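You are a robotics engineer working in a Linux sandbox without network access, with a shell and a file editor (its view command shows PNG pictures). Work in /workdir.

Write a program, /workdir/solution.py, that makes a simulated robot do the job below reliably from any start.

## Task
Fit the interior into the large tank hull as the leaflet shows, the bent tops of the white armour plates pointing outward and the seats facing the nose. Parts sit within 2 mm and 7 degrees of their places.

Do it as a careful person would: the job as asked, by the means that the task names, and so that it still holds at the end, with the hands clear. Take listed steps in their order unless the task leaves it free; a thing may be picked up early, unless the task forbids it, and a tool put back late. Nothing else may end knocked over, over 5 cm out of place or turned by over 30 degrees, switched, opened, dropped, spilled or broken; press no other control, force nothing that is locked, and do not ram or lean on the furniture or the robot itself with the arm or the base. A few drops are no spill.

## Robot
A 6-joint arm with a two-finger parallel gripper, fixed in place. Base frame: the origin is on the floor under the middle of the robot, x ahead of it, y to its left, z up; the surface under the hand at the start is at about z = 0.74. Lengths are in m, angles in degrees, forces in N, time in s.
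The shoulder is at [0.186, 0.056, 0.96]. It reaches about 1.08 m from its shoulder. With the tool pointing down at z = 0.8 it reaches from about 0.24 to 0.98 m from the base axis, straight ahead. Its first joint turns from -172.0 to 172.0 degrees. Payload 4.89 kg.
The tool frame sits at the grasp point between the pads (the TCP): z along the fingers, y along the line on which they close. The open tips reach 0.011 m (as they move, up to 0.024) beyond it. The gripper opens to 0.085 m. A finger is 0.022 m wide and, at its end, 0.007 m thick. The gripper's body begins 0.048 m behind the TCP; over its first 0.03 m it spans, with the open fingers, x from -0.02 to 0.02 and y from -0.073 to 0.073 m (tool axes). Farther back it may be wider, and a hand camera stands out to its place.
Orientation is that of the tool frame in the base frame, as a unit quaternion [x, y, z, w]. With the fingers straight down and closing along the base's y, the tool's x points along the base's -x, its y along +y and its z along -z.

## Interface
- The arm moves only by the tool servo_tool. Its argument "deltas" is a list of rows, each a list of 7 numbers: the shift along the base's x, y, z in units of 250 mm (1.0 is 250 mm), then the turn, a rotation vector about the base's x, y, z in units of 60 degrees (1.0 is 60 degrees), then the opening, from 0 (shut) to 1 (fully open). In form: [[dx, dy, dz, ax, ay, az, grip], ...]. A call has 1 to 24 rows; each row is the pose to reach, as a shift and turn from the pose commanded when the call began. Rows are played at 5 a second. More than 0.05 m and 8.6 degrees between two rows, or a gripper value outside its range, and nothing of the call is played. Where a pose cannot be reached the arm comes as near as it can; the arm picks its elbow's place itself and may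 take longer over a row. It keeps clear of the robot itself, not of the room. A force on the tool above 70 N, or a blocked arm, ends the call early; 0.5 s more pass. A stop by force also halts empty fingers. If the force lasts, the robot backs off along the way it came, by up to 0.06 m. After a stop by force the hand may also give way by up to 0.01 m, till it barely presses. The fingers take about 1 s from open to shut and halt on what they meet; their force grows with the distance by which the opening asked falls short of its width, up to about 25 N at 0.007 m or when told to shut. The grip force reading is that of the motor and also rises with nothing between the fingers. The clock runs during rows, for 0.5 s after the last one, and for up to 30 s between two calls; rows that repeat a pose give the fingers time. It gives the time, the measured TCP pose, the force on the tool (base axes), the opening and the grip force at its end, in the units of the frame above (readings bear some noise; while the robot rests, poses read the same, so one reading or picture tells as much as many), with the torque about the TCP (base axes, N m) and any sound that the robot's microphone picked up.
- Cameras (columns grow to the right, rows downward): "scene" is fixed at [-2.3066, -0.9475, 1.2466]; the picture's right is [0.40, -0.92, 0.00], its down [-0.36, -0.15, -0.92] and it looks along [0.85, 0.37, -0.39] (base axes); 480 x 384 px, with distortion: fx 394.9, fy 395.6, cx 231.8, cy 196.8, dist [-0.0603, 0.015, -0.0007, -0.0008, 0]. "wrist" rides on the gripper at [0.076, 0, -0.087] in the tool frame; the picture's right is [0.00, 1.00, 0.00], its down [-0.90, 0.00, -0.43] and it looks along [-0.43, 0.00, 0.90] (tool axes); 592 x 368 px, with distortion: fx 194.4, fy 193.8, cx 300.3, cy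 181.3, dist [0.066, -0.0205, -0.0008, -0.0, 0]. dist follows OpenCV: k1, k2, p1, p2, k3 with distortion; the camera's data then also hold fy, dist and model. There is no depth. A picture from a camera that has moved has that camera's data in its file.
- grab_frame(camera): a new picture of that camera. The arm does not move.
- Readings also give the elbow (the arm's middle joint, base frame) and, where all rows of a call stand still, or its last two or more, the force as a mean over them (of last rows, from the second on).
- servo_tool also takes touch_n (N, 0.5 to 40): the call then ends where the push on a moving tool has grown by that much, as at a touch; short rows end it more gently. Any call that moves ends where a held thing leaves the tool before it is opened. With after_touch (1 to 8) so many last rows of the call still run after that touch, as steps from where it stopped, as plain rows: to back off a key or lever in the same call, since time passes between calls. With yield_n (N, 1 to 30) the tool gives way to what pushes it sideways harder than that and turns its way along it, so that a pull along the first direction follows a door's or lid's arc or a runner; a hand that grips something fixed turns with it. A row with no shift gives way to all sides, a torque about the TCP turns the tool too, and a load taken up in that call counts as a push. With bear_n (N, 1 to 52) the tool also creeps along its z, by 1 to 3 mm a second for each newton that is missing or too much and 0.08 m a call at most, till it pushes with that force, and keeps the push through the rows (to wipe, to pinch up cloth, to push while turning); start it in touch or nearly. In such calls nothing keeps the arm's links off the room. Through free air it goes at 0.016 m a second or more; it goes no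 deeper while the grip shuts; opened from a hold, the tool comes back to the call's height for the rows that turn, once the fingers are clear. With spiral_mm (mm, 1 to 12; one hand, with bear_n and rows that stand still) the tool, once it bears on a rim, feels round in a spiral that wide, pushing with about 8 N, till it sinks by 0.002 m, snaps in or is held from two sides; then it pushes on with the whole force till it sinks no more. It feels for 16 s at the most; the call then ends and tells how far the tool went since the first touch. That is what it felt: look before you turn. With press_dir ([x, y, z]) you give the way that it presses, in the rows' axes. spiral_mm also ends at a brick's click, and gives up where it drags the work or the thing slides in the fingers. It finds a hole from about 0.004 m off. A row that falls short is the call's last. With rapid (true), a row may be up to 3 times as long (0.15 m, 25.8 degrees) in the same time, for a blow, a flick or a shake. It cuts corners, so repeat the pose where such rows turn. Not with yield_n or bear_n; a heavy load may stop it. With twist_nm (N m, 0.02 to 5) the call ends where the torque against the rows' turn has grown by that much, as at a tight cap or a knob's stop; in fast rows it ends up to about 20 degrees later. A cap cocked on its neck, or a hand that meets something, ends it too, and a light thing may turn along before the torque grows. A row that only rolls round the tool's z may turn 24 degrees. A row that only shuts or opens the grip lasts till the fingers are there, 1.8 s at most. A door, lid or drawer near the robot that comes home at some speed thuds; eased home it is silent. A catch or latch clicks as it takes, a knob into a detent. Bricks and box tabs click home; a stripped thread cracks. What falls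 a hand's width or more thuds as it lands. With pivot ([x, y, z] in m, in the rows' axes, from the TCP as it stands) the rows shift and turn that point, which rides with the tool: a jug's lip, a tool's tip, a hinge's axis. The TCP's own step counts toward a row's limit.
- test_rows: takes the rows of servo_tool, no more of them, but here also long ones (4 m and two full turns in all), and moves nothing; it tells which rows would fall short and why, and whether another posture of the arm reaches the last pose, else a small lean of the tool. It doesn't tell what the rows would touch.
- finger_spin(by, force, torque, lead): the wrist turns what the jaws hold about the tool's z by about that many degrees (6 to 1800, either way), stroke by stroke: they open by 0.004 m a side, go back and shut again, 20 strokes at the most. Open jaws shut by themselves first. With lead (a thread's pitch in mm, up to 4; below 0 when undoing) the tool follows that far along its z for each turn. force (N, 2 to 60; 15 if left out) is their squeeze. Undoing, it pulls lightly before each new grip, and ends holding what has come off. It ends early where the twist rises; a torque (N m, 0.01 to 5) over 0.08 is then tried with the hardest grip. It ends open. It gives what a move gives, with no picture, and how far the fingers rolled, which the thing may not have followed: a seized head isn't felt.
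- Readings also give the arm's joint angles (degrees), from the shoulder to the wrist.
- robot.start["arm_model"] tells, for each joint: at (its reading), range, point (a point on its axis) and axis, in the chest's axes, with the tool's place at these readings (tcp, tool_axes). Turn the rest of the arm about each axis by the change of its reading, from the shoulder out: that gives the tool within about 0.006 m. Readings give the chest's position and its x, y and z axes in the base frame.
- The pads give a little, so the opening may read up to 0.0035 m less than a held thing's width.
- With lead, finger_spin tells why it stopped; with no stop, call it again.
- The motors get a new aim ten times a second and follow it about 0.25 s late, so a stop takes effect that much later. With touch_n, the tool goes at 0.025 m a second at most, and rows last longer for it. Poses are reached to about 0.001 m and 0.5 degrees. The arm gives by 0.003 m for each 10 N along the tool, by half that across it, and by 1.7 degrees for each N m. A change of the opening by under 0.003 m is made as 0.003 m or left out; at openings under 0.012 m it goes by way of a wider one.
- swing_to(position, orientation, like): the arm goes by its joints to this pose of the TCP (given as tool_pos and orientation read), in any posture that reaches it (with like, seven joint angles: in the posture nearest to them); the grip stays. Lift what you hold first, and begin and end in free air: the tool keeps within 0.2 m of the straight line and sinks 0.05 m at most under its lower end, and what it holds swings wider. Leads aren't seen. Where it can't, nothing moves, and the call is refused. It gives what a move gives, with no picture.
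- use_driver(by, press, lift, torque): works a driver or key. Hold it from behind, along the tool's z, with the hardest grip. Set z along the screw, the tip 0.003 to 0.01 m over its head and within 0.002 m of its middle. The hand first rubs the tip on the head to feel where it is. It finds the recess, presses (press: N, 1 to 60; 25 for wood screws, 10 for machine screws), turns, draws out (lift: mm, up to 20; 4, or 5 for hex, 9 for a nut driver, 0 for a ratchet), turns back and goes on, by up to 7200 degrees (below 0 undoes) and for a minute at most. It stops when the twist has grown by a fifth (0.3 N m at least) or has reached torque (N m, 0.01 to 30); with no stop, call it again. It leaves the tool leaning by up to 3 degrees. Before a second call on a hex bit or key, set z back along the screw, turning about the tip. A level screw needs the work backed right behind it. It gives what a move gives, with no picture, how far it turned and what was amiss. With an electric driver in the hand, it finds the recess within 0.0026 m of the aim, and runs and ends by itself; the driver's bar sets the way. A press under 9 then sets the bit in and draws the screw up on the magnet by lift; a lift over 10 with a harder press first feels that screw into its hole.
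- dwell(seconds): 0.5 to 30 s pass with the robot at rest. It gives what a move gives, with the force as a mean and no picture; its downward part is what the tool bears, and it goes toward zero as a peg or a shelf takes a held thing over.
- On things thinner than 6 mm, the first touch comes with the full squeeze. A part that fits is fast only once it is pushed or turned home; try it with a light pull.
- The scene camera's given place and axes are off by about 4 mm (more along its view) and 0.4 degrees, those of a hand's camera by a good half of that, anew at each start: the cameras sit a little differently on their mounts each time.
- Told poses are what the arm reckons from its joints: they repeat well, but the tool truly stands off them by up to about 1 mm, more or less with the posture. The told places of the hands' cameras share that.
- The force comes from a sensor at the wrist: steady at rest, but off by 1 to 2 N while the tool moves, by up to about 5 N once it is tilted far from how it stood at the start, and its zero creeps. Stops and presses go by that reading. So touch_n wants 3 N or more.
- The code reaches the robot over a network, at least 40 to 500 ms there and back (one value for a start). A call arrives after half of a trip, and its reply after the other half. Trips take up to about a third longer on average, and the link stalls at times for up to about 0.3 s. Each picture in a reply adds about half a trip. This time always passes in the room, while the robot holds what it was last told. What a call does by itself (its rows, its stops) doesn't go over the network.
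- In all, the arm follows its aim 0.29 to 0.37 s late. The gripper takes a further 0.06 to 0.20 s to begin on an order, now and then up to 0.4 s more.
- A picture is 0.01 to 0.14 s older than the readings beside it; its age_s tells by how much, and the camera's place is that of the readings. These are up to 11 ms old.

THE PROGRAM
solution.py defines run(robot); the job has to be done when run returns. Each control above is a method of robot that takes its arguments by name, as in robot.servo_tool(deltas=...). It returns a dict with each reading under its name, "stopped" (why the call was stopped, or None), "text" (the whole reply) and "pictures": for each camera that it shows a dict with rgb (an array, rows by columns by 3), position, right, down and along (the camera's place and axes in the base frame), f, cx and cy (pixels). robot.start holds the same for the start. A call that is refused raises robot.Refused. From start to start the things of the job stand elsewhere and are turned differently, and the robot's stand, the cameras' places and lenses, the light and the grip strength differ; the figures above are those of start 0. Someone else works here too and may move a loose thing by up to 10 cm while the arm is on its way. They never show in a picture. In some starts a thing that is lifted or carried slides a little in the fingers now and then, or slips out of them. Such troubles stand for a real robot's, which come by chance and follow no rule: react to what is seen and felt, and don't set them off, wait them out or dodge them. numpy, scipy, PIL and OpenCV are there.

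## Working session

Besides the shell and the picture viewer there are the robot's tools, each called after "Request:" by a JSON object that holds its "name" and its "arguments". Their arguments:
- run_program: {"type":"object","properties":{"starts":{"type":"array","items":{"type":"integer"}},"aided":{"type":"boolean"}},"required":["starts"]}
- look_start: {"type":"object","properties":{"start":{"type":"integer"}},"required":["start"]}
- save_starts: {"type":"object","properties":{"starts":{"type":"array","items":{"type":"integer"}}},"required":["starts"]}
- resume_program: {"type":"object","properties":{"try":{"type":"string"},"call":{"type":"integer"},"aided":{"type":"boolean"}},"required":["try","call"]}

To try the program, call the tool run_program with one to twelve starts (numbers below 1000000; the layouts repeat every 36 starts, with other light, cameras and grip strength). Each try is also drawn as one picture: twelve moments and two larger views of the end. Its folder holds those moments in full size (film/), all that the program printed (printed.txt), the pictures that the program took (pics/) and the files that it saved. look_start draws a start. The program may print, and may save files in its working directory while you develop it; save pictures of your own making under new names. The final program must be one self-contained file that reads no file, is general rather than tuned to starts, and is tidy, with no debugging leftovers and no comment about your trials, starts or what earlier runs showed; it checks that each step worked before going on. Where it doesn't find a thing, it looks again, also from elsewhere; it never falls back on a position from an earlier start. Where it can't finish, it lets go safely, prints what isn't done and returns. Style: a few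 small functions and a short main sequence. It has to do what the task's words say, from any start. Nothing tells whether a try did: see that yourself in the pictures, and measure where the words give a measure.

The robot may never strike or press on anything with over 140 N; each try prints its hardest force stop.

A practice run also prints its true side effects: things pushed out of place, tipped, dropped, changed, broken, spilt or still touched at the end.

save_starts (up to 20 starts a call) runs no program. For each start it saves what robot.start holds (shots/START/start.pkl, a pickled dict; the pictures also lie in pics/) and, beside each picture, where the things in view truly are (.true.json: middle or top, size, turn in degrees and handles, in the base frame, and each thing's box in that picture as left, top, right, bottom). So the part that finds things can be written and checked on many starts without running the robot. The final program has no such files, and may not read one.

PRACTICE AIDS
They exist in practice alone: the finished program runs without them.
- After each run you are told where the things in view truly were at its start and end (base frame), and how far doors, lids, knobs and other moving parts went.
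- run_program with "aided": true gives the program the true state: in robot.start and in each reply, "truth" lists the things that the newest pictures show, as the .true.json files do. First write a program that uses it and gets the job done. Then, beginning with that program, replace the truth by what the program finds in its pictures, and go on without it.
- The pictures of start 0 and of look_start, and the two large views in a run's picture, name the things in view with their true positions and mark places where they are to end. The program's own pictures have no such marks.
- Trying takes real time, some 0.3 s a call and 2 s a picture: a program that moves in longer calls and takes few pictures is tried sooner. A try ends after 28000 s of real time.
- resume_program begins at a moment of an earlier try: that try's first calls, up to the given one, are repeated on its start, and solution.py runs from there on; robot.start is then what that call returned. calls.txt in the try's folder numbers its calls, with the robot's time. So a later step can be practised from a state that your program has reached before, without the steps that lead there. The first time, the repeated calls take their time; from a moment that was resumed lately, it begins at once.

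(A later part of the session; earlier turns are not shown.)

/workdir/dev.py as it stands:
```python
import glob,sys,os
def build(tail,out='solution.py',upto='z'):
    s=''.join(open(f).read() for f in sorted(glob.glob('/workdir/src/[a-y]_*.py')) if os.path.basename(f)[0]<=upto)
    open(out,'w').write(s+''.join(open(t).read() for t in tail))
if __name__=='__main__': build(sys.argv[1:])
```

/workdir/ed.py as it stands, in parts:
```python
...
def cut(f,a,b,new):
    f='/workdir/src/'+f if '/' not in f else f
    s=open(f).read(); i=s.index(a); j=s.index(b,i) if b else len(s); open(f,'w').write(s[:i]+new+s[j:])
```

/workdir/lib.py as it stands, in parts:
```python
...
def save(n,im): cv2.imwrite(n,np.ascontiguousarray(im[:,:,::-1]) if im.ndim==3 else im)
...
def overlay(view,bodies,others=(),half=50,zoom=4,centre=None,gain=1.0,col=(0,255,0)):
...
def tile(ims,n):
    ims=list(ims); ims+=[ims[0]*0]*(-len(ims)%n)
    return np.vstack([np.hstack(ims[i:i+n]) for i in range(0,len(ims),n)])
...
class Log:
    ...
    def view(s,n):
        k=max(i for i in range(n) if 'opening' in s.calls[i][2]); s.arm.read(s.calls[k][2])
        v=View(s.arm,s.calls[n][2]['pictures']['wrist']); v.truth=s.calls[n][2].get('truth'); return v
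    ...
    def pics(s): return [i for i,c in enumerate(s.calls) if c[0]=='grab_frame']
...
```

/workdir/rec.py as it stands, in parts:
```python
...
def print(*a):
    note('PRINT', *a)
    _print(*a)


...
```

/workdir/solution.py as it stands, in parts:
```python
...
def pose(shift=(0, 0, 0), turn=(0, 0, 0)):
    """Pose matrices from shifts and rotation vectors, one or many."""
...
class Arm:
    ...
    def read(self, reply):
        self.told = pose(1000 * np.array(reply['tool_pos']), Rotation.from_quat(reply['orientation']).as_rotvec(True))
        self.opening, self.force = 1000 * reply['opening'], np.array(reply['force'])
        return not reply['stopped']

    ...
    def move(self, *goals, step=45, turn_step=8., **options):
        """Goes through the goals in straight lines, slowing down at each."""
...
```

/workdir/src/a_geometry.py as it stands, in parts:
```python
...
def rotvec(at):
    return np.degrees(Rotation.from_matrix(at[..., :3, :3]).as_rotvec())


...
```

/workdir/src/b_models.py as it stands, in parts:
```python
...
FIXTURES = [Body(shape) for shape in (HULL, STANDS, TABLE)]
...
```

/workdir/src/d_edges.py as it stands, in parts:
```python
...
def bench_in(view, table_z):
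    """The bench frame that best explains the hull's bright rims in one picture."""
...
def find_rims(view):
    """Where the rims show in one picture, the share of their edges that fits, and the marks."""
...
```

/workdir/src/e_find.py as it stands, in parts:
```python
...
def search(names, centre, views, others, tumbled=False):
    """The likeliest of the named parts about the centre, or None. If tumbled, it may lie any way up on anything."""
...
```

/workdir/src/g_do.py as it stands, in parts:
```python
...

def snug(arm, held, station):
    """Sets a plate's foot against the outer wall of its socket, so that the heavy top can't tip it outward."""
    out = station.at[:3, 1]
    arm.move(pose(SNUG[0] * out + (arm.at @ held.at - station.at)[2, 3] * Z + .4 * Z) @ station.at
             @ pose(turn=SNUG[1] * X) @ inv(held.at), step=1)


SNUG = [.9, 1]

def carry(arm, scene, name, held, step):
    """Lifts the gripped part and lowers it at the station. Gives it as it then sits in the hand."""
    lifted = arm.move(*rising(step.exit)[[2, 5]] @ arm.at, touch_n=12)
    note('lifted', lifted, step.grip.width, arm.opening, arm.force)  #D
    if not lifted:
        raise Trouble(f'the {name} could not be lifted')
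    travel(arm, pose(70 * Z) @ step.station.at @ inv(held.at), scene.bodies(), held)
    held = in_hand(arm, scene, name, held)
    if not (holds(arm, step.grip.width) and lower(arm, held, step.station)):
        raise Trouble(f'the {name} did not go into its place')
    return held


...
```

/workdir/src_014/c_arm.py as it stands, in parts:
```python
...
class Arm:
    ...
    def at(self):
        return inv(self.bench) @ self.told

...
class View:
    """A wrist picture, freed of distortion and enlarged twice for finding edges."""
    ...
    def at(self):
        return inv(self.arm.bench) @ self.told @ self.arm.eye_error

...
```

```bash
cd /workdir && cat lib.py sh.py ed.py; nproc; free -g; df -h /workdir | tail -1; du -sh runs
```

```text
import os; os.environ["OMP_NUM_THREADS"]=os.environ["OPENBLAS_NUM_THREADS"]="1"
import glob,pickle,json,time,sys,os
for _f in sorted(glob.glob('/workdir/src/[a-y]_*.py')): exec(compile(open(_f).read(),_f,'exec'))
np.set_printoptions(precision=2,suppress=True,linewidth=170)
def save(n,im): cv2.imwrite(n,np.ascontiguousarray(im[:,:,::-1]) if im.ndim==3 else im)
class Fake:
    def __init__(s,start): s.start=start
def overlay(view,bodies,others=(),half=50,zoom=4,centre=None,gain=1.0,col=(0,255,0)):
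    c=view.pixels((bodies[0].middle if centre is None else np.array(centre,float))[None])[0]
    n=int(2*half*zoom); g=(np.arange(n)+.5)/zoom-half
    px=np.stack(np.meshgrid(g+c[0],g+c[1]),-1); sp=(2*px+.5).astype(np.float32)
    im=cv2.remap(view.fine,sp[...,0],sp[...,1],cv2.INTER_CUBIC); im=(255*(im/255.)**(1/gain)).astype(np.uint8)
    for b in bodies:
        P,D,A,B,_=b.shape.outline(1.5); eye=apply(inv(b.at),view.at[None,:3,3])[0]
        fa=((eye-P)*A).sum(1)>0; fb=((eye-P)*B).sum(1)>0
        k=(fa^fb)|((fa|fb)&((A*B).sum(1)<.65)); Pw=apply(b.at,P[k]); Pw=Pw[view.sees(Pw,[*bodies,*others])]
        for q in (view.pixels(Pw)-c+half)*zoom-.5:
            if abs(q).max()<1e4: cv2.circle(im,tuple(np.round(q*16).astype(int).tolist()),10,col,-1,cv2.LINE_AA,4)
    return im
def tile(ims,n):
    ims=list(ims); ims+=[ims[0]*0]*(-len(ims)%n)
    return np.vstack([np.hstack(ims[i:i+n]) for i in range(0,len(ims),n)])
def load(run):
    log,extra=pickle.load(open('runs/%s/log.pkl'%run,'rb'))
    arm=Arm(Fake(log[0][2])); views=[]
    for n,(name,kw,r,t) in enumerate(log[1:]):
        if name=='grab_frame':
            v=View(arm,r['pictures']['wrist']); v.reading=arm.told; v.truth=r.get('truth'); v.call=n+1; views.append(v)
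        elif 'tool_pos' in r: arm.read(r)
    arm.bench=extra.get('bench',np.eye(4)); arm.eye_error=extra.get('eye',np.eye(4))
    return arm,views,log,extra
def load6():
    L=pickle.load(open('runs/006_start0/log.pkl','rb'))
    st=pickle.load(open('shots/0/start.pkl','rb')); arm=Arm(Fake(st)); views=[View(arm,l['pictures']['wrist']) for l in L]
    arm.bench,arm.eye_error=pickle.load(open('cal6.pkl','rb'))
    return arm,views
def true_bench(run,T):
    t=[t for t in T if t['name']=='engine bulkhead'][0]; b=pose((0,0,748),-135*Z)
    p=np.array(t['centre'])*1000-b[:3,:3]@(245,25,0); uv=np.round(p@b[:3,:3]/10)*10; b[:2,3]=(b[:3,:3]@uv)[:2]; return b

def tpose(arm,t):
    c=apply(inv(arm.bench),np.array([t['centre']])*1000)[0]; return c,(t['yaw']+135+180)%360-180
def closest(views,c,k=6,maxrow=215):
    o=[]
    for i,v in enumerate(views):
        l=apply(inv(v.at),np.array([c],float))[0]; p=v.flatten(l)
        if l[2]>30 and 25<p[0]<567 and 15<p[1]<maxrow: o.append((l[2],i))
    return [i for _,i in sorted(o)[:k]]
def closeup(view,centre,half=45,n=440,gain=1.,bodies=(),others=()):
    """virtual camera aimed at centre; half in mm at that distance"""
    eye=view.at[:3,3]; c=np.array(centre,float); d=unit(c-eye); ex=np.cross(d,Z)
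    ex=unit(ex if norm(ex)>.15 else view.at[:3,0]-d*(d@view.at[:3,0])); ey=np.cross(d,ex)
    g=((np.arange(n)+.5)/n*2-1)*half; P=c+g[None,:,None]*ex+g[:,None,None]*ey
    sp=(2*view.pixels(P)+.5).astype(np.float32); im=cv2.remap(view.fine,sp[...,0],sp[...,1],cv2.INTER_CUBIC); im=(255*(im/255.)**(1/gain)).astype(np.uint8)
    for b in bodies:
        P,D,A,B,_=b.shape.outline(1.5); e=apply(inv(b.at),eye[None])[0]
        fa=((e-P)*A).sum(1)>0; fb=((e-P)*B).sum(1)>0
        k=(fa^fb)|((fa|fb)&((A*B).sum(1)<.65)); Pw=apply(b.at,P[k]); Pw=Pw[view.sees(Pw,[*bodies,*others])]-eye
        q=(np.c_[Pw@ex,Pw@ey]/(Pw@d)[:,None]*norm(c-eye)/half+1)/2*n-.5
        for a in q:
            if abs(a).max()<1e4: cv2.circle(im,tuple(np.round(a*16).astype(int).tolist()),12,(0,255,0),-1,cv2.LINE_AA,4)
    return im
NAMES={'model gearbox':'gearbox','model engine':'engine','round air cleaner':'air cleaner','fan bulkhead':'fan bulkhead','engine bulkhead':'engine bulkhead','model radiator':'radiator','floor locker':'locker','crew seat':'seat','long inner armour plate':'long plate','medium inner armour plate':'medium plate','short inner armour plate':'short plate'}
def truths(arm,views):
    out=[]
    for v in views[::-1]:
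        for t in v.truth or []:
            if t['name'] in NAMES:
                c,y=tpose(arm,t); n=NAMES[t['name']]
                if not any(o[0]==n and norm(o[1]-c)<4 for o in out): out.append((n,c,y,t['tilt']))
    return out

def rawlog(run):
    f=open('runs/%s/log.pk'%run,'rb')
    while True:
        try: yield pickle.load(f)
        except EOFError: return
class Log:
    def __init__(s,run):
        L=list(rawlog(run)); s.calls=[l for l in L if l[0]!='note']; s.arm=Arm(Fake(L[0][2])); s.notes=[]; s.states={}; n=-1
        for l in L:
            if l[0]=='note':
                s.notes.append((n,l[1],l[2])); s.states[n]=l[4] if len(l)>4 else None
                if l[3]: s.arm.bench,s.arm.eye_error,s.arm.cast_of_light=l[3]
            else: n+=1
    def view(s,n):
        k=max(i for i in range(n) if 'opening' in s.calls[i][2]); s.arm.read(s.calls[k][2])
        v=View(s.arm,s.calls[n][2]['pictures']['wrist']); v.truth=s.calls[n][2].get('truth'); return v
    def rgb(s,n): return s.calls[n][2]['pictures']['wrist']['rgb']
    def pics(s): return [i for i,c in enumerate(s.calls) if c[0]=='grab_frame']
    def truth(s,n,name=''): return [(NAMES[t['name']],*tpose(s.arm,t),t['tilt']) for t in s.calls[n][2].get('truth',[]) if t['name'] in NAMES and name in NAMES[t['name']]]
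import sys,re
def short(l):
    l=re.sub(r'\s+',' ',l.strip()); l=re.sub(r'\[ ','[',l); l=re.sub(r' \]',']',l); l=re.sub(r'(\d)\. ',r'\1 ',l); l=re.sub(r'(\d)\.\]',r'\1]',l)
    for a,b in (('medium plate','mP'),('short plate','sP'),('long plate','lP'),('engine bulkhead','eB'),('fan bulkhead','fB'),('air cleaner','air'),('radiator','rad'),(' [0 0 0] None',''),('p0.','p.'),('e0.','e.'),('0.','.')):
        l=l.replace(a,b) if a!='0.' else re.sub(r'(?<![\d.])0\.(?=\d)','.',l)
    return re.sub(r'^(\d+) \d+s ',r'\1 ',l)
if __name__=='__main__':
    run=sys.argv[1]; lo=int(sys.argv[2]) if len(sys.argv)>2 else 0; hi=int(sys.argv[3]) if len(sys.argv)>3 else 10**9
    pat=sys.argv[4] if len(sys.argv)>4 else '.'
    for l in open('runs/%s/notes.txt'%run):
        m=re.match(r'(\d+) \d+s ',l)
        if m and lo<=int(m[1])<=hi and re.search(pat,l): print(short(l)[:int(sys.argv[5]) if len(sys.argv)>5 else 260])
def sub(f,a,b):
    f='/workdir/src/'+f if '/' not in f else f
    s=open(f).read(); assert s.count(a)==1,(f,s.count(a),a); open(f,'w').write(s.replace(a,b))
def cut(f,a,b,new):
    f='/workdir/src/'+f if '/' not in f else f
    s=open(f).read(); i=s.index(a); j=s.index(b,i) if b else len(s); open(f,'w').write(s[:i]+new+s[j:])
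2
               total        used        free      shared  buff/cache   available
Mem:               3           0           3           0           0           3
Swap:              0           0           0
/dev/vda        252G  3.7G   78G   5% /
2.2G	runs
```

```bash
cd /workdir && python3 - <<'E'
from ed import *
cut('g_do.py','def snug(','def carry(','''def snug(arm, held, station):
    """Leans a plate a little inward with its foot at the socket's outer wall, so that its heavy top can't tip it out."""
    height = (arm.at @ held.at - station.at)[2, 3] + .4
    arm.move(station.at @ pose(.6 * Y + height * Z, 2 * X) @ inv(held.at), step=1)


''')
E
python3 dev.py rec.py && python3 -c "import ast;ast.parse(open('solution.py').read())"
```

```text
(no output)
```

Request:
{"name": "run_program", "arguments": {"starts": [101,102,103,104,105,106,107,108,109,110,111,112], "aided": true}}

```text
start 101: the program did not end by itself; ended at 127 s after 47 calls; force stops 0; side effects: none; picture: runs/020_start101/film.png
truly, at the start (base frame, m): model gearbox middle [0.502, -0.29, 0.774], turned -165.0 degrees; model engine middle [0.669, -0.254, 0.761], turned -74.0 degrees; round air cleaner middle [0.225, -0.534, 0.754], turned 40.0 degrees; fan bulkhead middle [0.601, -0.467, 0.775], turned -135.0 degrees; engine bulkhead middle [0.255, -0.813, 0.775], turned -135.0 degrees; model radiator middle [0.662, -0.4, 0.776], turned -135.0 degrees; crew seat middle [0.167, -0.707, 0.77], turned 6.0 degrees; long inner armour plate middle [0.432, -0.375, 0.776], turned 45.0 degrees; medium inner armour plate middle [0.268, -0.487, 0.754], turned -29.0 degrees; short inner armour plate middle [0.142, -0.617, 0.746], turned 27.0 degrees; model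 radiator middle [0.7, -0.438, 0.776], turned -135.0 degrees; floor locker middle [0.111, -0.841, 0.758], turned 44.0 degrees; crew seat middle [0.181, -0.984, 0.766], turned -14.0 degrees; long inner armour plate middle [0.278, -0.547, 0.776], turned -135.0 degrees; medium inner armour plate middle [0.32, -0.443, 0.754], turned 145.0 degrees; short inner armour plate middle [0.073, -0.721, 0.754], turned 164.0 degrees
truly, at the end (base frame, m): model gearbox middle [0.502, -0.29, 0.774], turned -165.0 degrees; model engine middle [0.669, -0.254, 0.761], turned -74.0 degrees; fan bulkhead middle [0.601, -0.467, 0.775], turned -135.0 degrees; engine bulkhead middle [0.255, -0.813, 0.775], turned -135.0 degrees; model radiator middle [0.662, -0.4, 0.776], turned -135.0 degrees; crew seat middle [0.167, -0.707, 0.77], turned 6.0 degrees; long inner armour plate middle [0.432, -0.375, 0.776], turned 45.0 degrees; model radiator middle [0.7, -0.438, 0.776], turned -135.0 degrees; floor locker middle [0.111, -0.841, 0.758], turned 44.0 degrees; crew seat middle [0.181, -0.984, 0.766], turned -14.0 degrees; long inner armour plate middle [0.278, -0.547, 0.776], turned -135.0 degrees; large tank hull middle [0.41, -0.622, 0.783], turned -135.0 degrees; hull project board middle [0.378, -0.59, 0.75], turned -135.0 degrees

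start 102: the program ran to its end; ended at 1371 s after 585 calls; force stops 0; side effects: none; picture: runs/020_start102/film.png
truly, at the start (base frame, m): model gearbox middle [0.626, -0.349, 0.774], turned 40.0 degrees; model engine middle [0.701, -0.228, 0.778], turned -134.0 degrees; round air cleaner middle [0.341, -0.492, 0.754], turned -93.0 degrees; fan bulkhead middle [0.707, -0.431, 0.775], turned -135.0 degrees; engine bulkhead middle [0.36, -0.778, 0.775], turned -135.0 degrees; model radiator middle [0.768, -0.365, 0.776], turned -135.0 degrees; floor locker middle [0.21, -0.805, 0.758], turned -20.0 degrees; crew seat middle [0.211, -0.934, 0.762], turned -107.0 degrees; long inner armour plate middle [0.538, -0.34, 0.776], turned 45.0 degrees; medium inner armour plate middle [0.274, -0.619, 0.755], turned 51.0 degrees; short inner armour plate middle [0.737, -0.345, 0.754], turned -38.0 degrees; floor locker middle [0.276, -0.967, 0.75], turned -58.0 degrees; crew seat middle [0.127, -0.823, 0.762], turned 24.0 degrees; long inner armour plate middle [0.384, -0.511, 0.776], turned -135.0 degrees; short inner armour plate middle [0.174, -0.662, 0.754], turned 89.0 degrees
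truly, at the end (base frame, m): model gearbox middle [0.617, -0.486, 0.802], turned 45.0 degrees; model engine middle [0.557, -0.546, 0.806], turned 45.0 degrees; fan bulkhead middle [0.595, -0.508, 0.803], turned -135.0 degrees; engine bulkhead middle [0.52, -0.583, 0.803], turned -135.0 degrees; model radiator middle [0.588, -0.577, 0.804], turned 45.0 degrees; floor locker middle [0.496, -0.607, 0.786], turned -135.0 degrees; crew seat middle [0.445, -0.688, 0.798], turned -135.0 degrees; long inner armour plate middle [0.458, -0.572, 0.804], turned 45.0 degrees; medium inner armour plate middle [0.495, -0.683, 0.804], turned -135.0 degrees; short inner armour plate middle [0.391, -0.64, 0.804], turned 45.0 degrees; model radiator middle [0.526, -0.515, 0.804], turned -135.0 degrees; floor locker middle [0.467, -0.637, 0.786], turned -135.0 degrees; crew seat middle [0.415, -0.659, 0.798], turned -135.0 degrees; long inner armour plate middle [0.532, -0.646, 0.804], turned -135.0 degrees; medium inner armour plate middle [0.421, -0.609, 0.804], turned 45.0 degrees; short inner armour plate middle [0.464, -0.713, 0.804], turned -135.0 degrees
All parts are fitted.

start 103: the program did not end by itself; ended at 127 s after 47 calls; force stops 0; side effects: none; picture: runs/020_start103/film.png
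truly, at the start (base frame, m): model gearbox middle [0.585, -0.197, 0.774], turned 7.0 degrees; model engine middle [0.723, -0.132, 0.775], turned -79.0 degrees; round air cleaner middle [0.136, -0.66, 0.754], turned -143.0 degrees; fan bulkhead middle [0.707, -0.361, 0.775], turned -135.0 degrees; engine bulkhead middle [0.361, -0.707, 0.775], turned -135.0 degrees; model radiator middle [0.768, -0.294, 0.776], turned -135.0 degrees; floor locker middle [0.307, -0.796, 0.758], turned -33.0 degrees; crew seat middle [0.231, -0.66, 0.77], turned 127.0 degrees; long inner armour plate middle [0.538, -0.269, 0.776], turned 45.0 degrees; medium inner armour plate middle [0.295, -0.5, 0.776], turned -26.0 degrees; short inner armour plate middle [0.744, -0.249, 0.754], turned -69.0 degrees; model radiator middle [0.806, -0.332, 0.776], turned -135.0 degrees; floor locker middle [0.12, -0.748, 0.75], turned 3.0 degrees; crew seat middle [0.275, -0.73, 0.77], turned -19.0 degrees; long inner armour plate middle [0.384, -0.441, 0.776], turned -135.0 degrees; medium inner armour plate middle [0.34, -0.413, 0.754], turned 145.0 degrees
truly, at the end (base frame, m): model gearbox middle [0.585, -0.197, 0.774], turned 7.0 degrees; model engine middle [0.723, -0.132, 0.775], turned -79.0 degrees; fan bulkhead middle [0.707, -0.361, 0.775], turned -135.0 degrees; engine bulkhead middle [0.361, -0.707, 0.775], turned -135.0 degrees; model radiator middle [0.768, -0.294, 0.776], turned -135.0 degrees; floor locker middle [0.307, -0.796, 0.758], turned -33.0 degrees; crew seat middle [0.231, -0.66, 0.77], turned 127.0 degrees; long inner armour plate middle [0.538, -0.269, 0.776], turned 45.0 degrees; medium inner armour plate middle [0.295, -0.5, 0.776], turned -26.0 degrees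; short inner armour plate middle [0.744, -0.249, 0.754], turned -69.0 degrees; model radiator middle [0.806, -0.332, 0.776], turned -135.0 degrees; floor locker middle [0.12, -0.748, 0.75], turned 3.0 degrees; crew seat middle [0.275, -0.73, 0.77], turned -19.0 degrees; long inner armour plate middle [0.384, -0.441, 0.776], turned -135.0 degrees; medium inner armour plate middle [0.34, -0.413, 0.754], turned 145.0 degrees; large tank hull middle [0.516, -0.516, 0.783], turned -135.0 degrees

start 104: the program did not end by itself; ended at 132 s after 47 calls; force stops 0; side effects: none; picture: runs/020_start104/film.png
truly, at the start (base frame, m): model gearbox middle [0.605, -0.293, 0.774], turned 121.0 degrees; model engine middle [0.654, -0.189, 0.778], turned -65.0 degrees; fan bulkhead middle [0.672, -0.396, 0.775], turned -135.0 degrees; engine bulkhead middle [0.325, -0.742, 0.775], turned -135.0 degrees; model radiator middle [0.733, -0.33, 0.776], turned -135.0 degrees; floor locker middle [0.341, -0.873, 0.751], turned 141.0 degrees; crew seat middle [0.224, -0.774, 0.77], turned 30.0 degrees; long inner armour plate middle [0.502, -0.304, 0.776], turned 45.0 degrees; medium inner armour plate middle [0.359, -0.412, 0.754], turned 167.0 degrees; short inner armour plate middle [0.52, -0.339, 0.754], turned 129.0 degrees; model radiator middle [0.771, -0.368, 0.776], turned -135.0 degrees; floor locker middle [0.139, -0.739, 0.758], turned 90.0 degrees; crew seat middle [0.18, -0.803, 0.77], turned 117.0 degrees; long inner armour plate middle [0.349, -0.476, 0.776], turned -135.0 degrees; medium inner armour plate middle [0.2, -0.553, 0.754], turned -131.0 degrees; short inner armour plate middle [0.237, -0.624, 0.754], turned -116.0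 degrees
truly, at the end (base frame, m): model gearbox middle [0.605, -0.293, 0.774], turned 121.0 degrees; model engine middle [0.654, -0.189, 0.778], turned -65.0 degrees; fan bulkhead middle [0.672, -0.396, 0.775], turned -135.0 degrees; engine bulkhead middle [0.325, -0.742, 0.775], turned -135.0 degrees; model radiator middle [0.733, -0.33, 0.776], turned -135.0 degrees; floor locker middle [0.341, -0.873, 0.751], turned 141.0 degrees; crew seat middle [0.224, -0.774, 0.77], turned 30.0 degrees; long inner armour plate middle [0.502, -0.304, 0.776], turned 45.0 degrees; medium inner armour plate middle [0.359, -0.412, 0.754], turned 167.0 degrees; short inner armour plate middle [0.52, -0.339, 0.754], turned 129.0 degrees; model radiator middle [0.771, -0.368, 0.776], turned -135.0 degrees; floor locker middle [0.139, -0.739, 0.758], turned 90.0 degrees; crew seat middle [0.18, -0.803, 0.77], turned 117.0 degrees; long inner armour plate middle [0.349, -0.476, 0.776], turned -135.0 degrees; medium inner armour plate middle [0.2, -0.553, 0.754], turned -131.0 degrees; short inner armour plate middle [0.237, -0.624, 0.754], turned -116.0 degrees

start 105: the program ran to its end; ended at 1379 s after 574 calls; force stops 0; side effects: none; picture: runs/020_start105/film.png
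truly, at the start (base frame, m): model gearbox middle [0.516, -0.296, 0.774], turned 40.0 degrees; model engine middle [0.639, -0.195, 0.776], turned 48.0 degrees; round air cleaner middle [0.136, -0.545, 0.753], turned 71.0 degrees; fan bulkhead middle [0.601, -0.396, 0.775], turned -135.0 degrees; engine bulkhead middle [0.255, -0.742, 0.775], turned -135.0 degrees; model radiator middle [0.662, -0.33, 0.776], turned -135.0 degrees; floor locker middle [0.163, -0.634, 0.758], turned -140.0 degrees; crew seat middle [0.262, -0.837, 0.77], turned 152.0 degrees; long inner armour plate middle [0.432, -0.304, 0.776], turned 45.0 degrees; short inner armour plate middle [0.371, -0.304, 0.753], turned -70.0 degrees; model radiator middle [0.7, -0.368, 0.776], turned -135.0 degrees; floor locker middle [0.1, -0.709, 0.758], turned -149.0 degrees; long inner armour plate middle [0.278, -0.476, 0.776], turned -135.0 degrees; medium inner armour plate middle [0.551, -0.22, 0.754], turned -175.0 degrees; large tank hull middle [0.41, -0.552, 0.783], turned -135.0 degrees; hull project board middle [0.378, -0.52, 0.75], turned -135.0 degrees
truly, at the end (base frame, m): model gearbox middle [0.512, -0.451, 0.802], turned 45.0 degrees; model engine middle [0.452, -0.511, 0.806], turned 45.0 degrees; round air cleaner middle [0.452, -0.51, 0.835], turned 85.0 degrees; fan bulkhead middle [0.49, -0.473, 0.803], turned -135.0 degrees; engine bulkhead middle [0.414, -0.547, 0.803], turned 45.0 degrees; model radiator middle [0.482, -0.541, 0.804], turned -135.0 degrees; floor locker middle [0.39, -0.571, 0.786], turned -135.0 degrees; crew seat middle [0.339, -0.652, 0.798], turned -135.0 degrees; long inner armour plate middle [0.352, -0.535, 0.804], turned 45.0 degrees; medium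 inner armour plate middle [0.389, -0.647, 0.804], turned -135.0 degrees; short inner armour plate middle [0.285, -0.604, 0.804], turned 45.0 degrees; model radiator middle [0.42, -0.479, 0.804], turned -135.0 degrees; floor locker middle [0.36, -0.601, 0.786], turned -135.0 degrees; crew seat middle [0.309, -0.623, 0.798], turned -136.0 degrees; long inner armour plate middle [0.426, -0.61, 0.804], turned -135.0 degrees; medium inner armour plate middle [0.315, -0.573, 0.804], turned 45.0 degrees
no free way was found for the arm
All parts are fitted.

start 106: the program did not end by itself; ended at 140 s after 49 calls; force stops 0; side effects: none; picture: runs/020_start106/film.png
truly, at the start (base frame, m): model gearbox middle [0.742, -0.383, 0.757], turned -125.0 degrees; model engine middle [0.604, -0.331, 0.778], turned -134.0 degrees; round air cleaner middle [0.093, -0.82, 0.754], turned 82.0 degrees; engine bulkhead middle [0.254, -0.884, 0.775], turned -135.0 degrees; floor locker middle [0.086, -0.914, 0.758], turned -58.0 degrees; crew seat middle [0.17, -0.798, 0.77], turned 89.0 degrees; medium inner armour plate middle [0.332, -0.553, 0.755], turned 37.0 degrees; floor locker middle [0.213, -1.013, 0.758], turned 122.0 degrees; long inner armour plate middle [0.278, -0.618, 0.776], turned -135.0 degrees; medium inner armour plate middle [0.343, -0.461, 0.752], turned -175.0 degrees; short inner armour plate middle [0.123, -0.737, 0.754], turned 171.0 degrees
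truly, at the end (base frame, m): model gearbox middle [0.742, -0.383, 0.757], turned -125.0 degrees; model engine middle [0.604, -0.331, 0.778], turned -134.0 degrees; fan bulkhead middle [0.601, -0.538, 0.775], turned -135.0 degrees; engine bulkhead middle [0.254, -0.884, 0.775], turned -135.0 degrees; model radiator middle [0.662, -0.471, 0.776], turned -135.0 degrees; floor locker middle [0.086, -0.914, 0.758], turned -58.0 degrees; long inner armour plate middle [0.432, -0.446, 0.776], turned 45.0 degrees; short inner armour plate middle [0.509, -0.498, 0.754], turned -36.0 degrees; model radiator middle [0.7, -0.509, 0.776], turned -135.0 degrees; floor locker middle [0.213, -1.013, 0.758], turned 122.0 degrees; long inner armour plate middle [0.278, -0.618, 0.776], turned -135.0 degrees; medium inner armour plate middle [0.343, -0.461, 0.752], turned -175.0 degrees; large tank hull middle [0.41, -0.693, 0.783], turned -135.0 degrees; hull project board middle [0.378, -0.661, 0.75], turned -135.0 degrees

start 107: the program ran to its end; ended at 1577 s after 705 calls; force stops 0; side effects: none; picture: runs/020_start107/film.png
truly, at the start (base frame, m): model gearbox middle [0.6, -0.281, 0.774], turned 73.0 degrees; model engine middle [0.753, -0.237, 0.776], turned -87.0 degrees; round air cleaner middle [0.228, -0.651, 0.754], turned -104.0 degrees; fan bulkhead middle [0.707, -0.431, 0.775], turned -135.0 degrees; engine bulkhead middle [0.361, -0.778, 0.775], turned -135.0 degrees; model radiator middle [0.768, -0.365, 0.776], turned -135.0 degrees; floor locker middle [0.288, -0.949, 0.754], turned -107.0 degrees; crew seat middle [0.316, -0.786, 0.77], turned -156.0 degrees; long inner armour plate middle [0.538, -0.34, 0.776], turned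 45.0 degrees; medium inner armour plate middle [0.403, -0.418, 0.754], turned -68.0 degrees; short inner armour plate middle [0.627, -0.377, 0.754], turned 113.0 degrees; model radiator middle [0.806, -0.403, 0.776], turned -135.0 degrees; floor locker middle [0.141, -0.833, 0.75], turned -140.0 degrees; crew seat middle [0.245, -0.817, 0.77], turned 38.0 degrees; long inner armour plate middle [0.384, -0.512, 0.776], turned -135.0 degrees; medium inner armour plate middle [0.294, -0.54, 0.754], turned 117.0 degrees
truly, at the end (base frame, m): model gearbox middle [0.617, -0.486, 0.802], turned 45.0 degrees; model engine middle [0.556, -0.546, 0.806], turned -135.0 degrees; fan bulkhead middle [0.595, -0.508, 0.803], turned -135.0 degrees; engine bulkhead middle [0.52, -0.582, 0.803], turned 45.0 degrees; model radiator middle [0.587, -0.577, 0.804], turned -135.0 degrees; floor locker middle [0.496, -0.606, 0.786], turned 45.0 degrees; crew seat middle [0.444, -0.688, 0.798], turned -136.0 degrees; long inner armour plate middle [0.457, -0.57, 0.804], turned 45.0 degrees; medium inner armour plate middle [0.42, -0.609, 0.804], turned 45.0 degrees; short inner armour plate middle [0.39, -0.64, 0.804], turned 45.0 degrees; model radiator middle [0.526, -0.515, 0.804], turned -135.0 degrees; floor locker middle [0.466, -0.636, 0.786], turned -135.0 degrees; crew seat middle [0.414, -0.658, 0.798], turned -136.0 degrees; long inner armour plate middle [0.531, -0.645, 0.804], turned -135.0 degrees; large tank hull middle [0.515, -0.587, 0.783], turned -135.0 degrees; hull project board middle [0.484, -0.555, 0.75], turned -135.0 degrees
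All parts are fitted.

start 108: the program ran to its end; ended at 83 s after 27 calls; force stops 2, the hardest at 75 N; side effects: none; picture: runs/020_start108/film.png
truly, at the start (base frame, m): model gearbox middle [0.598, -0.11, 0.774], turned 137.0 degrees; model engine middle [0.622, -0.215, 0.778], turned 18.0 degrees; fan bulkhead middle [0.636, -0.361, 0.775], turned -135.0 degrees; engine bulkhead middle [0.29, -0.707, 0.775], turned -135.0 degrees; model radiator middle [0.697, -0.294, 0.776], turned -135.0 degrees; crew seat middle [0.057, -0.764, 0.762], turned 178.0 degrees; long inner armour plate middle [0.467, -0.269, 0.776], turned 45.0 degrees; short inner armour plate middle [0.514, -0.27, 0.754], turned 153.0 degrees; model radiator middle [0.735, -0.332, 0.776], turned -135.0 degrees; floor locker middle [0.172, -0.878, 0.75], turned 58.0 degrees; crew seat middle [0.235, -0.726, 0.77], turned 176.0 degrees; long inner armour plate middle [0.314, -0.441, 0.776], turned -135.0 degrees; medium inner armour plate middle [0.633, -0.414, 0.751], turned 148.0 degrees; large tank hull middle [0.445, -0.516, 0.783], turned -135.0 degrees; hull project board middle [0.414, -0.484, 0.75], turned -135.0 degrees
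truly, at the end (base frame, m): model gearbox middle [0.598, -0.11, 0.774], turned 137.0 degrees; model engine middle [0.622, -0.215, 0.778], turned 18.0 degrees; round air cleaner middle [0.209, -0.574, 0.754], turned -161.0 degrees; fan bulkhead middle [0.636, -0.361, 0.775], turned -135.0 degrees; engine bulkhead middle [0.29, -0.707, 0.775], turned -135.0 degrees; model radiator middle [0.697, -0.294, 0.776], turned -135.0 degrees; floor locker middle [0.256, -0.876, 0.756], turned 82.0 degrees; crew seat middle [0.057, -0.764, 0.762], turned 178.0 degrees; long inner armour plate middle [0.467, -0.269, 0.776], turned 45.0 degrees; medium inner armour plate middle [0.184, -0.499, 0.754], turned 104.0 degrees; short inner armour plate middle [0.514, -0.27, 0.754], turned 153.0 degrees; model radiator middle [0.735, -0.332, 0.776], turned -135.0 degrees; floor locker middle [0.172, -0.878, 0.75], turned 58.0 degrees; crew seat middle [0.235, -0.726, 0.77], turned 176.0 degrees; long inner armour plate middle [0.314, -0.441, 0.776], turned -135.0 degrees; medium inner armour plate middle [0.633, -0.414, 0.751], turned 148.0 degrees
the hull was not found
Not fitted: gearbox, engine, air cleaner, radiator, radiator, locker, locker, seat, seat, engine bulkhead, fan bulkhead, long plate, medium plate, short plate, long plate, medium plate, short plate

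start 109: the program ran to its end; ended at 1241 s after 427 calls; force stops 0; side effects: none; picture: runs/020_start109/film.png
truly, at the start (base frame, m): model gearbox middle [0.497, -0.232, 0.77], turned 0.0 degrees; model engine middle [0.3, -0.437, 0.776], turned -172.0 degrees; fan bulkhead middle [0.601, -0.467, 0.775], turned -135.0 degrees; engine bulkhead middle [0.254, -0.813, 0.775], turned -135.0 degrees; model radiator middle [0.662, -0.4, 0.776], turned -135.0 degrees; floor locker middle [0.028, -0.879, 0.75], turned -40.0 degrees; crew seat middle [0.094, -0.955, 0.762], turned -173.0 degrees; medium inner armour plate middle [0.094, -0.691, 0.754], turned 69.0 degrees; floor locker middle [0.174, -0.975, 0.756], turned 112.0 degrees; crew seat middle [0.111, -0.794, 0.77], turned 44.0 degrees; long inner armour plate middle [0.278, -0.547, 0.776], turned -135.0 degrees; medium inner armour plate middle [0.126, -0.63, 0.754], turned -21.0 degrees; short inner armour plate middle [0.059, -0.735, 0.754], turned 169.0 degrees
truly, at the end (base frame, m): model engine middle [0.451, -0.582, 0.806], turned 45.0 degrees; engine bulkhead middle [0.254, -0.813, 0.775], turned -135.0 degrees; model radiator middle [0.482, -0.613, 0.804], turned 45.0 degrees; crew seat middle [0.147, -0.884, 0.761], turned 15.0 degrees; long inner armour plate middle [0.279, -0.548, 0.775], turned -135.0 degrees; short inner armour plate middle [0.059, -0.735, 0.754], turned 169.0 degrees; duster middle [-0.022, -1.126, 0.756], its own corners [[-0.108, -1.131, 0.741], [-0.086, -1.051, 0.743], [0.052, -1.175, 0.741], [-0.025, -1.222, 0.741]], 27% lying open; hull project board middle [0.378, -0.591, 0.75], turned -135.0 degrees; large tank hull middle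 [0.41, -0.623, 0.783], turned -135.0 degrees
the gearbox did not go into its place
the seat is not where it was
the seat is not where it was
the arm was stopped on its way
no way was found to take the seat
no way was found to take the seat
no way was found to take the seat
no way was found to take the seat
no way was found to take the seat
the seat could not be fitted
Not fitted: seat, engine bulkhead, fan bulkhead, long plate, medium plate, short plate, long plate, medium plate, short plate

start 110: the program did not end by itself; ended at 130 s after 47 calls; force stops 0; side effects: none; picture: runs/020_start110/film.png
truly, at the start (base frame, m): model gearbox middle [0.636, -0.161, 0.774], turned -17.0 degrees; model engine middle [0.591, -0.057, 0.778], turned -10.0 degrees; fan bulkhead middle [0.636, -0.29, 0.775], turned -135.0 degrees; engine bulkhead middle [0.29, -0.636, 0.775], turned -135.0 degrees; model radiator middle [0.697, -0.224, 0.776], turned -135.0 degrees; floor locker middle [0.06, -0.708, 0.75], turned -135.0 degrees; crew seat middle [0.125, -0.772, 0.762], turned -130.0 degrees; long inner armour plate middle [0.467, -0.199, 0.776], turned 45.0 degrees; medium inner armour plate middle [0.378, -0.237, 0.751], turned -79.0 degrees; model radiator middle [0.735, -0.262, 0.776], turned -135.0 degrees; floor locker middle [0.138, -0.684, 0.758], turned 169.0 degrees; long inner armour plate middle [0.313, -0.37, 0.776], turned -135.0 degrees
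truly, at the end (base frame, m): model gearbox middle [0.636, -0.161, 0.774], turned -17.0 degrees; model engine middle [0.591, -0.057, 0.778], turned -10.0 degrees; fan bulkhead middle [0.636, -0.29, 0.775], turned -135.0 degrees; engine bulkhead middle [0.29, -0.636, 0.775], turned -135.0 degrees; model radiator middle [0.697, -0.224, 0.776], turned -135.0 degrees; floor locker middle [0.06, -0.708, 0.75], turned -135.0 degrees; crew seat middle [0.125, -0.772, 0.762], turned -130.0 degrees; long inner armour plate middle [0.467, -0.199, 0.776], turned 45.0 degrees; model radiator middle [0.735, -0.262, 0.776], turned -135.0 degrees; floor locker middle [0.138, -0.684, 0.758], turned 169.0 degrees; long inner armour plate middle [0.313, -0.37, 0.776], turned -135.0 degrees; large tank hull middle [0.445, -0.446, 0.783], turned -135.0 degrees; hull project board middle [0.414, -0.414, 0.75], turned -135.0 degrees; hull leaflet middle [0.575, -0.69, 0.873], turned -147.0 degrees

start 111: the program did not end by itself; ended at 81 s after 39 calls; force stops 0; side effects: none; picture: runs/020_start111/film.png
truly, at the start (base frame, m): model gearbox middle [0.627, -0.07, 0.757], turned 117.0 degrees; model engine middle [0.705, -0.155, 0.778], turned 56.0 degrees; round air cleaner middle [0.272, -0.491, 0.754], turned 74.0 degrees; fan bulkhead middle [0.707, -0.361, 0.775], turned -135.0 degrees; engine bulkhead middle [0.361, -0.707, 0.775], turned -135.0 degrees; model radiator middle [0.768, -0.294, 0.776], turned -135.0 degrees; floor locker middle [0.177, -0.826, 0.75], turned 157.0 degrees; crew seat middle [0.362, -0.842, 0.765], turned -43.0 degrees; long inner armour plate middle [0.538, -0.269, 0.776], turned 45.0 degrees; medium inner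 armour plate middle [0.474, -0.263, 0.752], turned -176.0 degrees; short inner armour plate middle [0.375, -0.366, 0.752], turned -120.0 degrees; model radiator middle [0.806, -0.332, 0.776], turned -135.0 degrees; floor locker middle [0.199, -0.727, 0.758], turned 2.0 degrees; crew seat middle [0.244, -0.865, 0.762], turned 23.0 degrees; long inner armour plate middle [0.384, -0.441, 0.776], turned -135.0 degrees; medium inner armour plate middle [0.439, -0.395, 0.757], turned 15.0 degrees
truly, at the end (base frame, m): model gearbox middle [0.627, -0.07, 0.757], turned 117.0 degrees; model engine middle [0.705, -0.155, 0.778], turned 56.0 degrees; round air cleaner middle [0.272, -0.491, 0.754], turned 74.0 degrees; fan bulkhead middle [0.707, -0.361, 0.775], turned -135.0 degrees; engine bulkhead middle [0.361, -0.707, 0.775], turned -135.0 degrees; model radiator middle [0.768, -0.294, 0.776], turned -135.0 degrees; floor locker middle [0.177, -0.826, 0.75], turned 157.0 degrees; crew seat middle [0.362, -0.842, 0.765], turned -43.0 degrees; long inner armour plate middle [0.538, -0.269, 0.776], turned 45.0 degrees; medium inner armour plate middle [0.474, -0.263, 0.752], turned -176.0 degrees; short inner armour plate middle [0.375, -0.366, 0.752], turned -120.0 degrees; floor locker middle [0.199, -0.727, 0.758], turned 2.0 degrees; crew seat middle [0.244, -0.865, 0.762], turned 23.0 degrees; long inner armour plate middle [0.384, -0.441, 0.776], turned -135.0 degrees; medium inner armour plate middle [0.439, -0.395, 0.757], turned 15.0 degrees; short inner armour plate middle [0.241, -0.581, 0.754], turned -177.0 degrees

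start 112: the program did not end by itself; ended at 136 s after 47 calls; force stops 0; side effects: none; picture: runs/020_start112/film.png
truly, at the start (base frame, m): model gearbox middle [0.73, -0.327, 0.774], turned 141.0 degrees; model engine middle [0.697, -0.223, 0.778], turned 171.0 degrees; round air cleaner middle [0.185, -0.738, 0.754], turned 31.0 degrees; fan bulkhead middle [0.707, -0.431, 0.775], turned -135.0 degrees; engine bulkhead middle [0.361, -0.778, 0.775], turned -135.0 degrees; model radiator middle [0.768, -0.365, 0.776], turned -135.0 degrees; floor locker middle [0.186, -0.898, 0.75], turned -49.0 degrees; crew seat middle [0.294, -0.87, 0.77], turned -17.0 degrees; long inner armour plate middle [0.538, -0.34, 0.776], turned 45.0 degrees; medium inner armour plate middle [0.221, -0.671, 0.754], turned -89.0 degrees; short inner armour plate middle [0.471, -0.334, 0.752], turned -122.0 degrees; model radiator middle [0.806, -0.403, 0.776], turned -135.0 degrees; floor locker middle [0.256, -0.974, 0.75], turned -63.0 degrees; crew seat middle [0.346, -0.899, 0.77], turned -80.0 degrees; long inner armour plate middle [0.384, -0.512, 0.776], turned -135.0 degrees; medium inner armour plate middle [0.345, -0.465, 0.752], turned 138.0 degrees
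truly, at the end (base frame, m): model gearbox middle [0.73, -0.327, 0.774], turned 141.0 degrees; model engine middle [0.697, -0.223, 0.778], turned 171.0 degrees; fan bulkhead middle [0.707, -0.431, 0.775], turned -135.0 degrees; engine bulkhead middle [0.361, -0.778, 0.775], turned -135.0 degrees; model radiator middle [0.768, -0.365, 0.776], turned -135.0 degrees; floor locker middle [0.186, -0.898, 0.75], turned -49.0 degrees; crew seat middle [0.294, -0.87, 0.77], turned -17.0 degrees; long inner armour plate middle [0.538, -0.34, 0.776], turned 45.0 degrees; short inner armour plate middle [0.471, -0.334, 0.752], turned -122.0 degrees; model radiator middle [0.806, -0.403, 0.776], turned -135.0 degrees; floor locker middle [0.256, -0.974, 0.75], turned -63.0 degrees; crew seat middle [0.346, -0.899, 0.77], turned -80.0 degrees; long inner armour plate middle [0.384, -0.512, 0.776], turned -135.0 degrees; medium inner armour plate middle [0.345, -0.465, 0.752], turned 138.0 degrees; short inner armour plate middle [0.314, -0.603, 0.761], turned 59.0 degrees; large tank hull middle [0.516, -0.587, 0.783], turned -135.0 degrees
```

```bash
cd /workdir; for s in 101 103 111; do echo == $s; ls runs/020_start$s; tail -n 5 runs/020_start$s/printed.txt; tail -n 3 runs/020_start$s/calls.txt | cut -c1-200; cat runs/020_start$s/notes.txt | tail -n 3; done; dmesg 2>/dev/null | tail -n 10; echo; cat runs/020_start108/calls.txt | cut -c1-160; cat runs/020_start108/notes.txt
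```

```text
== 101
calls.txt
film
film.png
log.pk
notes.txt
pics
printed.txt
solution.py
45 124.3 s grab_frame
46 127.0 s servo_tool
47 127.0 s grab_frame
39 82s found <long plate [-190.1 -159.6   27.2] t5 p0.69 e0.86S> <long plate [  40.  -146.7   27.3] t4 p0.68 e0.92S> <radiator [-335.1   20.9   27.5] t0 p0.72 e0.83S> <radiator [-334.9   74.7   27.6] t0 p0.68 e0.76S> <fan bulkhead [-245.    24.9   26.7] t0 p0.82 e0.83S> <engine bulkhead [245.  25.  27.] t0 p0.55 e0.77S> <gearbox [-300.  -170.1   26. ] t0 p0.80 e0.71> <seat [ 231.9 -112.1   21.7] t1 p0.73 e0.73> <air cleaner [  68.7 -192.9    6.7] t1 p0.88 e0.93> <locker [366.2 -57.   10.5] t1 p0.90 e0.95> <short plate [ 308.  -168.9    5.9] t90 p0.81 e0.88> <medium plate [ -62.9 -189.9    6. ] t89 p0.77 e0.87> <engine [-443.6  -77.    13. ] t73 p0.83 e0.79> <medium plate [   5.  -196.     5.8] t89 p0.76 e0.87> <short plate [ 185.9 -193.9   -2.2] t89 p0.80 e0.89> <seat [418.2  93.7  17.2] t15 p0.69 e0.77> <locker [445.6   3.    2.5] t0 p0.81 e0.91>
43 119s check <gearbox [-300.  -170.1   26. ] t0 p0.80 e0.71> -> <gearbox [-300.  -170.2   26.2] t0 p0.80 e0.71> <gearbox [-300.  -170.2   26.2] t0 p0.80 e0.71>
== 103
calls.txt
film
film.png
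log.pk
notes.txt
pics
printed.txt
solution.py
45 124.2 s grab_frame
46 126.8 s servo_tool
47 126.9 s grab_frame
39 82s found <long plate [-189.9 -159.3   27.6] t4 p0.64 e0.86S> <long plate [  40.  -146.6   27.8] t4 p0.63 e0.91S> <radiator [-335.1   21.    27.5] t0 p0.67 e0.77S> <radiator [-334.8   74.8   27.6] t0 p0.75 e0.76S> <fan bulkhead [-245.    25.1   26.9] t0 p0.79 e0.85S> <engine bulkhead [244.9  25.   27.1] t0 p0.58 e0.78S> <air cleaner [ 371.  -167.     7.2] t1 p0.97 e0.94> <short plate [-349.9  -28.1    6.3] t90 p0.80 e0.84> <engine [-418.1 -125.7   26.5] t11 p0.86 e0.84> <locker [346.   50.1  10.7] t1 p0.90 e0.89> <short plate [ 276.1 -172.8    6.2] t89 p0.75 e0.87> <seat [321.9 -18.8  22.6] t1 p0.73 e0.77> <medium plate [  51.5 -197.5    5.6] t92 p0.69 e0.78> <gearbox [-274.9 -176.9   26.2] t1 p0.68 e0.71> <locker [ 444.5 -116.     2.9] t1 p0.81 e0.87> <medium plate [ 144.5 -167.5   27.7] t1 p0.69 e0.86> <seat [ 303.1 -100.    21.7] t0 p0.70 e0.75>
43 118s follow <long plate [-189.9 -159.3   27.6] t4 p0.64 e0.86S> -> <long plate [-190.2 -159.    27.3] t5 p0.66 e0.88S>
43 118s check <gearbox [-274.9 -176.9   26.2] t1 p0.68 e0.71> -> <gearbox [-275.2 -176.8   25.8] t0 p0.79 e0.68> <gearbox [-275.2 -176.8   25.9] t0 p0.79 e0.68>
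== 111
calls.txt
film
film.png
log.pk
notes.txt
pics
printed.txt
solution.py
37 78.2 s grab_frame
38 80.9 s servo_tool
39 81.0 s grab_frame

1 4.9 s servo_tool
2 5.2 s grab_frame
3 10.4 s servo_tool
4 10.7 s grab_frame
5 16.4 s servo_tool
6 16.7 s grab_frame
7 21.6 s servo_tool
8 21.8 s grab_frame
9 30.6 s servo_tool
10 30.9 s grab_frame
11 36.0 s servo_tool
12 36.2 s grab_frame
13 42.8 s servo_tool
14 43.1 s grab_frame
15 48.0 s servo_tool
16 48.2 s grab_frame
17 56.9 s servo_tool
18 58.4 s servo_tool
19 58.6 s grab_frame
20 63.7 s servo_tool
21 63.9 s grab_frame
22 71.8 s servo_tool
23 72.9 s servo_tool
24 73.2 s grab_frame
25 78.9 s servo_tool
26 79.1 s grab_frame
27 82.9 s grab_frame
9 31s STOPPED stopped in row 18: the force on the tool passed its limit at 70 N (the readings are from after the stop); the commanded pose is now the measured one []
18 58s STOPPED stopped in row 3: the force on the tool passed its limit at 75 N (the readings are from after the stop); the commanded pose is now the measured one []
26 79s PRINT the hull was not found
26 79s PRINT Not fitted: gearbox, engine, air cleaner, radiator, radiator, locker, locker, seat, seat, engine bulkhead, fan bulkhead, long plate, medium plate, short plate, long plate, medium plate, short plate
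27 79s cpu 39.17
```

View /workdir/runs/020_start108/film.png

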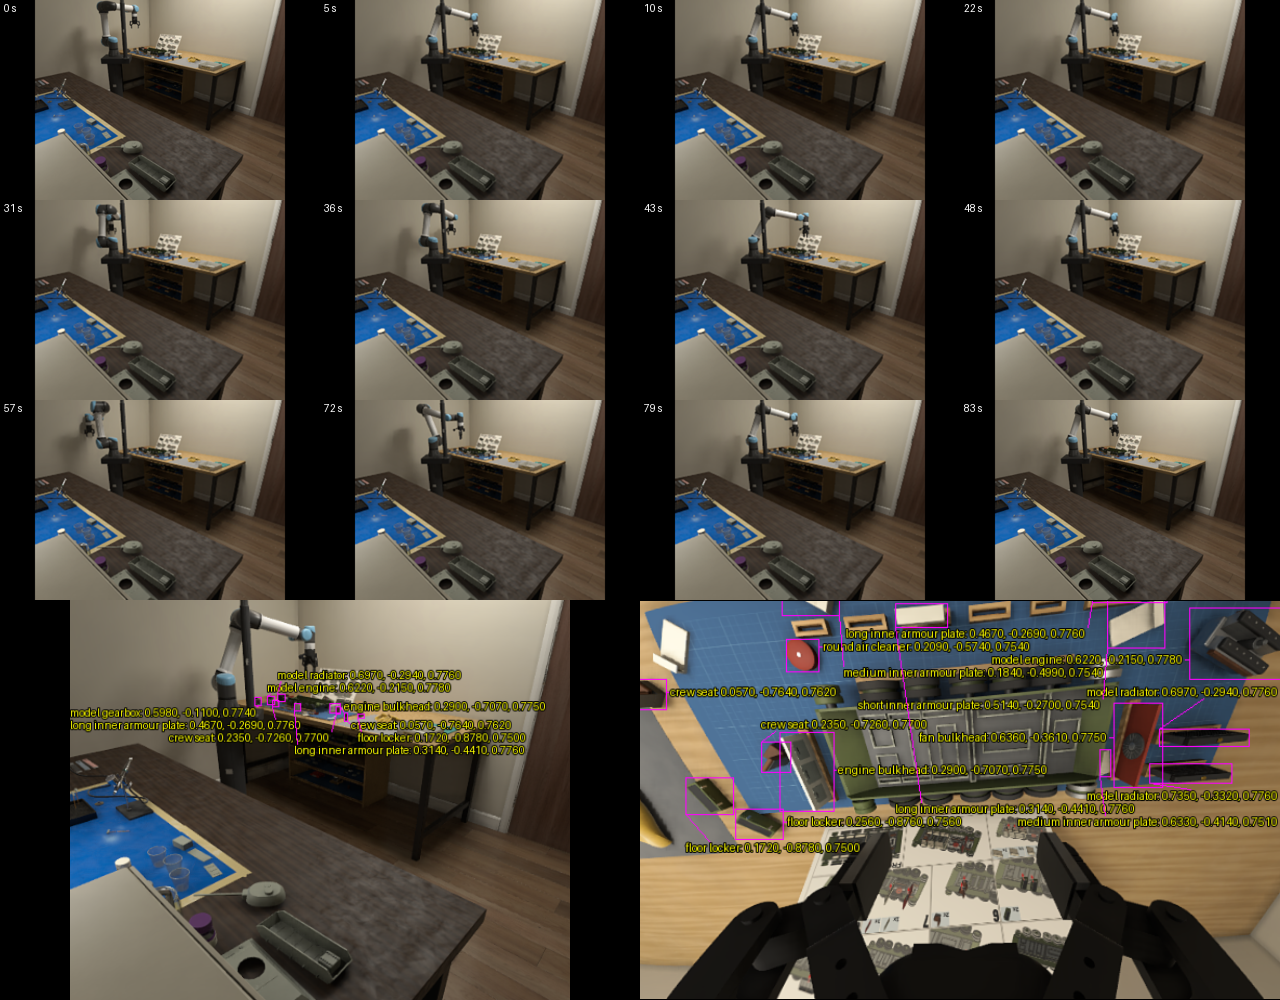

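```bash
cd /workdir && cat > t.py <<'E'
from lib import *
import resource
L=Log('020_start108'); arm=L.arm
arm.bench=np.eye(4)
v0=View(arm,L.calls[0][2]['pictures']['wrist']); b=bench_in(v0,740); print('start',b[:3,3],rotvec(b))
ims=[]
for n in L.pics()[:3]+L.pics()[-2:-1]:
    arm.bench=np.eye(4); v=L.view(n); b=bench_in(v,740); arm.bench=b; f=find_rims(v)
    print(n,v.told[:3,3],b[:3,3],rotvec(b),f[1],f[0].at[:3,3])
    ims.append(overlay(v,[f[0]],half=130,zoom=2.4))
save('v/a.png',tile(ims,2))
print(resource.getrusage(0).ru_maxrss/1e3)
L=Log('020_start101'); vs=[L.view(n) for n in (41,43,45,47)]
print(resource.getrusage(0).ru_maxrss/1e3)
t=time.time(); s=search(['gearbox'],np.array([-300,-170,26.]),vs,FIXTURES,True); print(s.edges,time.time()-t,resource.getrusage(0).ru_maxrss/1e3)
E
python3 t.py
```

```text
start [ 446.8 -518.8  748. ] [  -0.   -0. -135.]
2 [ 410.9 -476.8 1095.8] [ 444.9 -518.8  748. ] [  -0.   -0. -135.] 0.5813586097946287 [ 0.19 -0.82 -0.33]
4 [ 408.8 -475.7 1096.4] [ 444.8 -517.7  748. ] [  -0.   -0. -135.] 0.5766192733017378 [ 0.76 -0.05 -0.01]
6 [ 597.5 -289.4 1096.4] [ 445.5 -517.4  748. ] [  -0.   -0. -135.] 0.5680304471931494 [-2.17 -0.26  1.97]
26 [ 401.9 -472.2 1096.5] [ 443.9 -518.2  748. ] [  -0.   -0. -135.] 0.5552922590837283 [-0.07  0.22  0.05]
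272.012
272.012
0.689173457508731 31.228199243545532 1614.684
```

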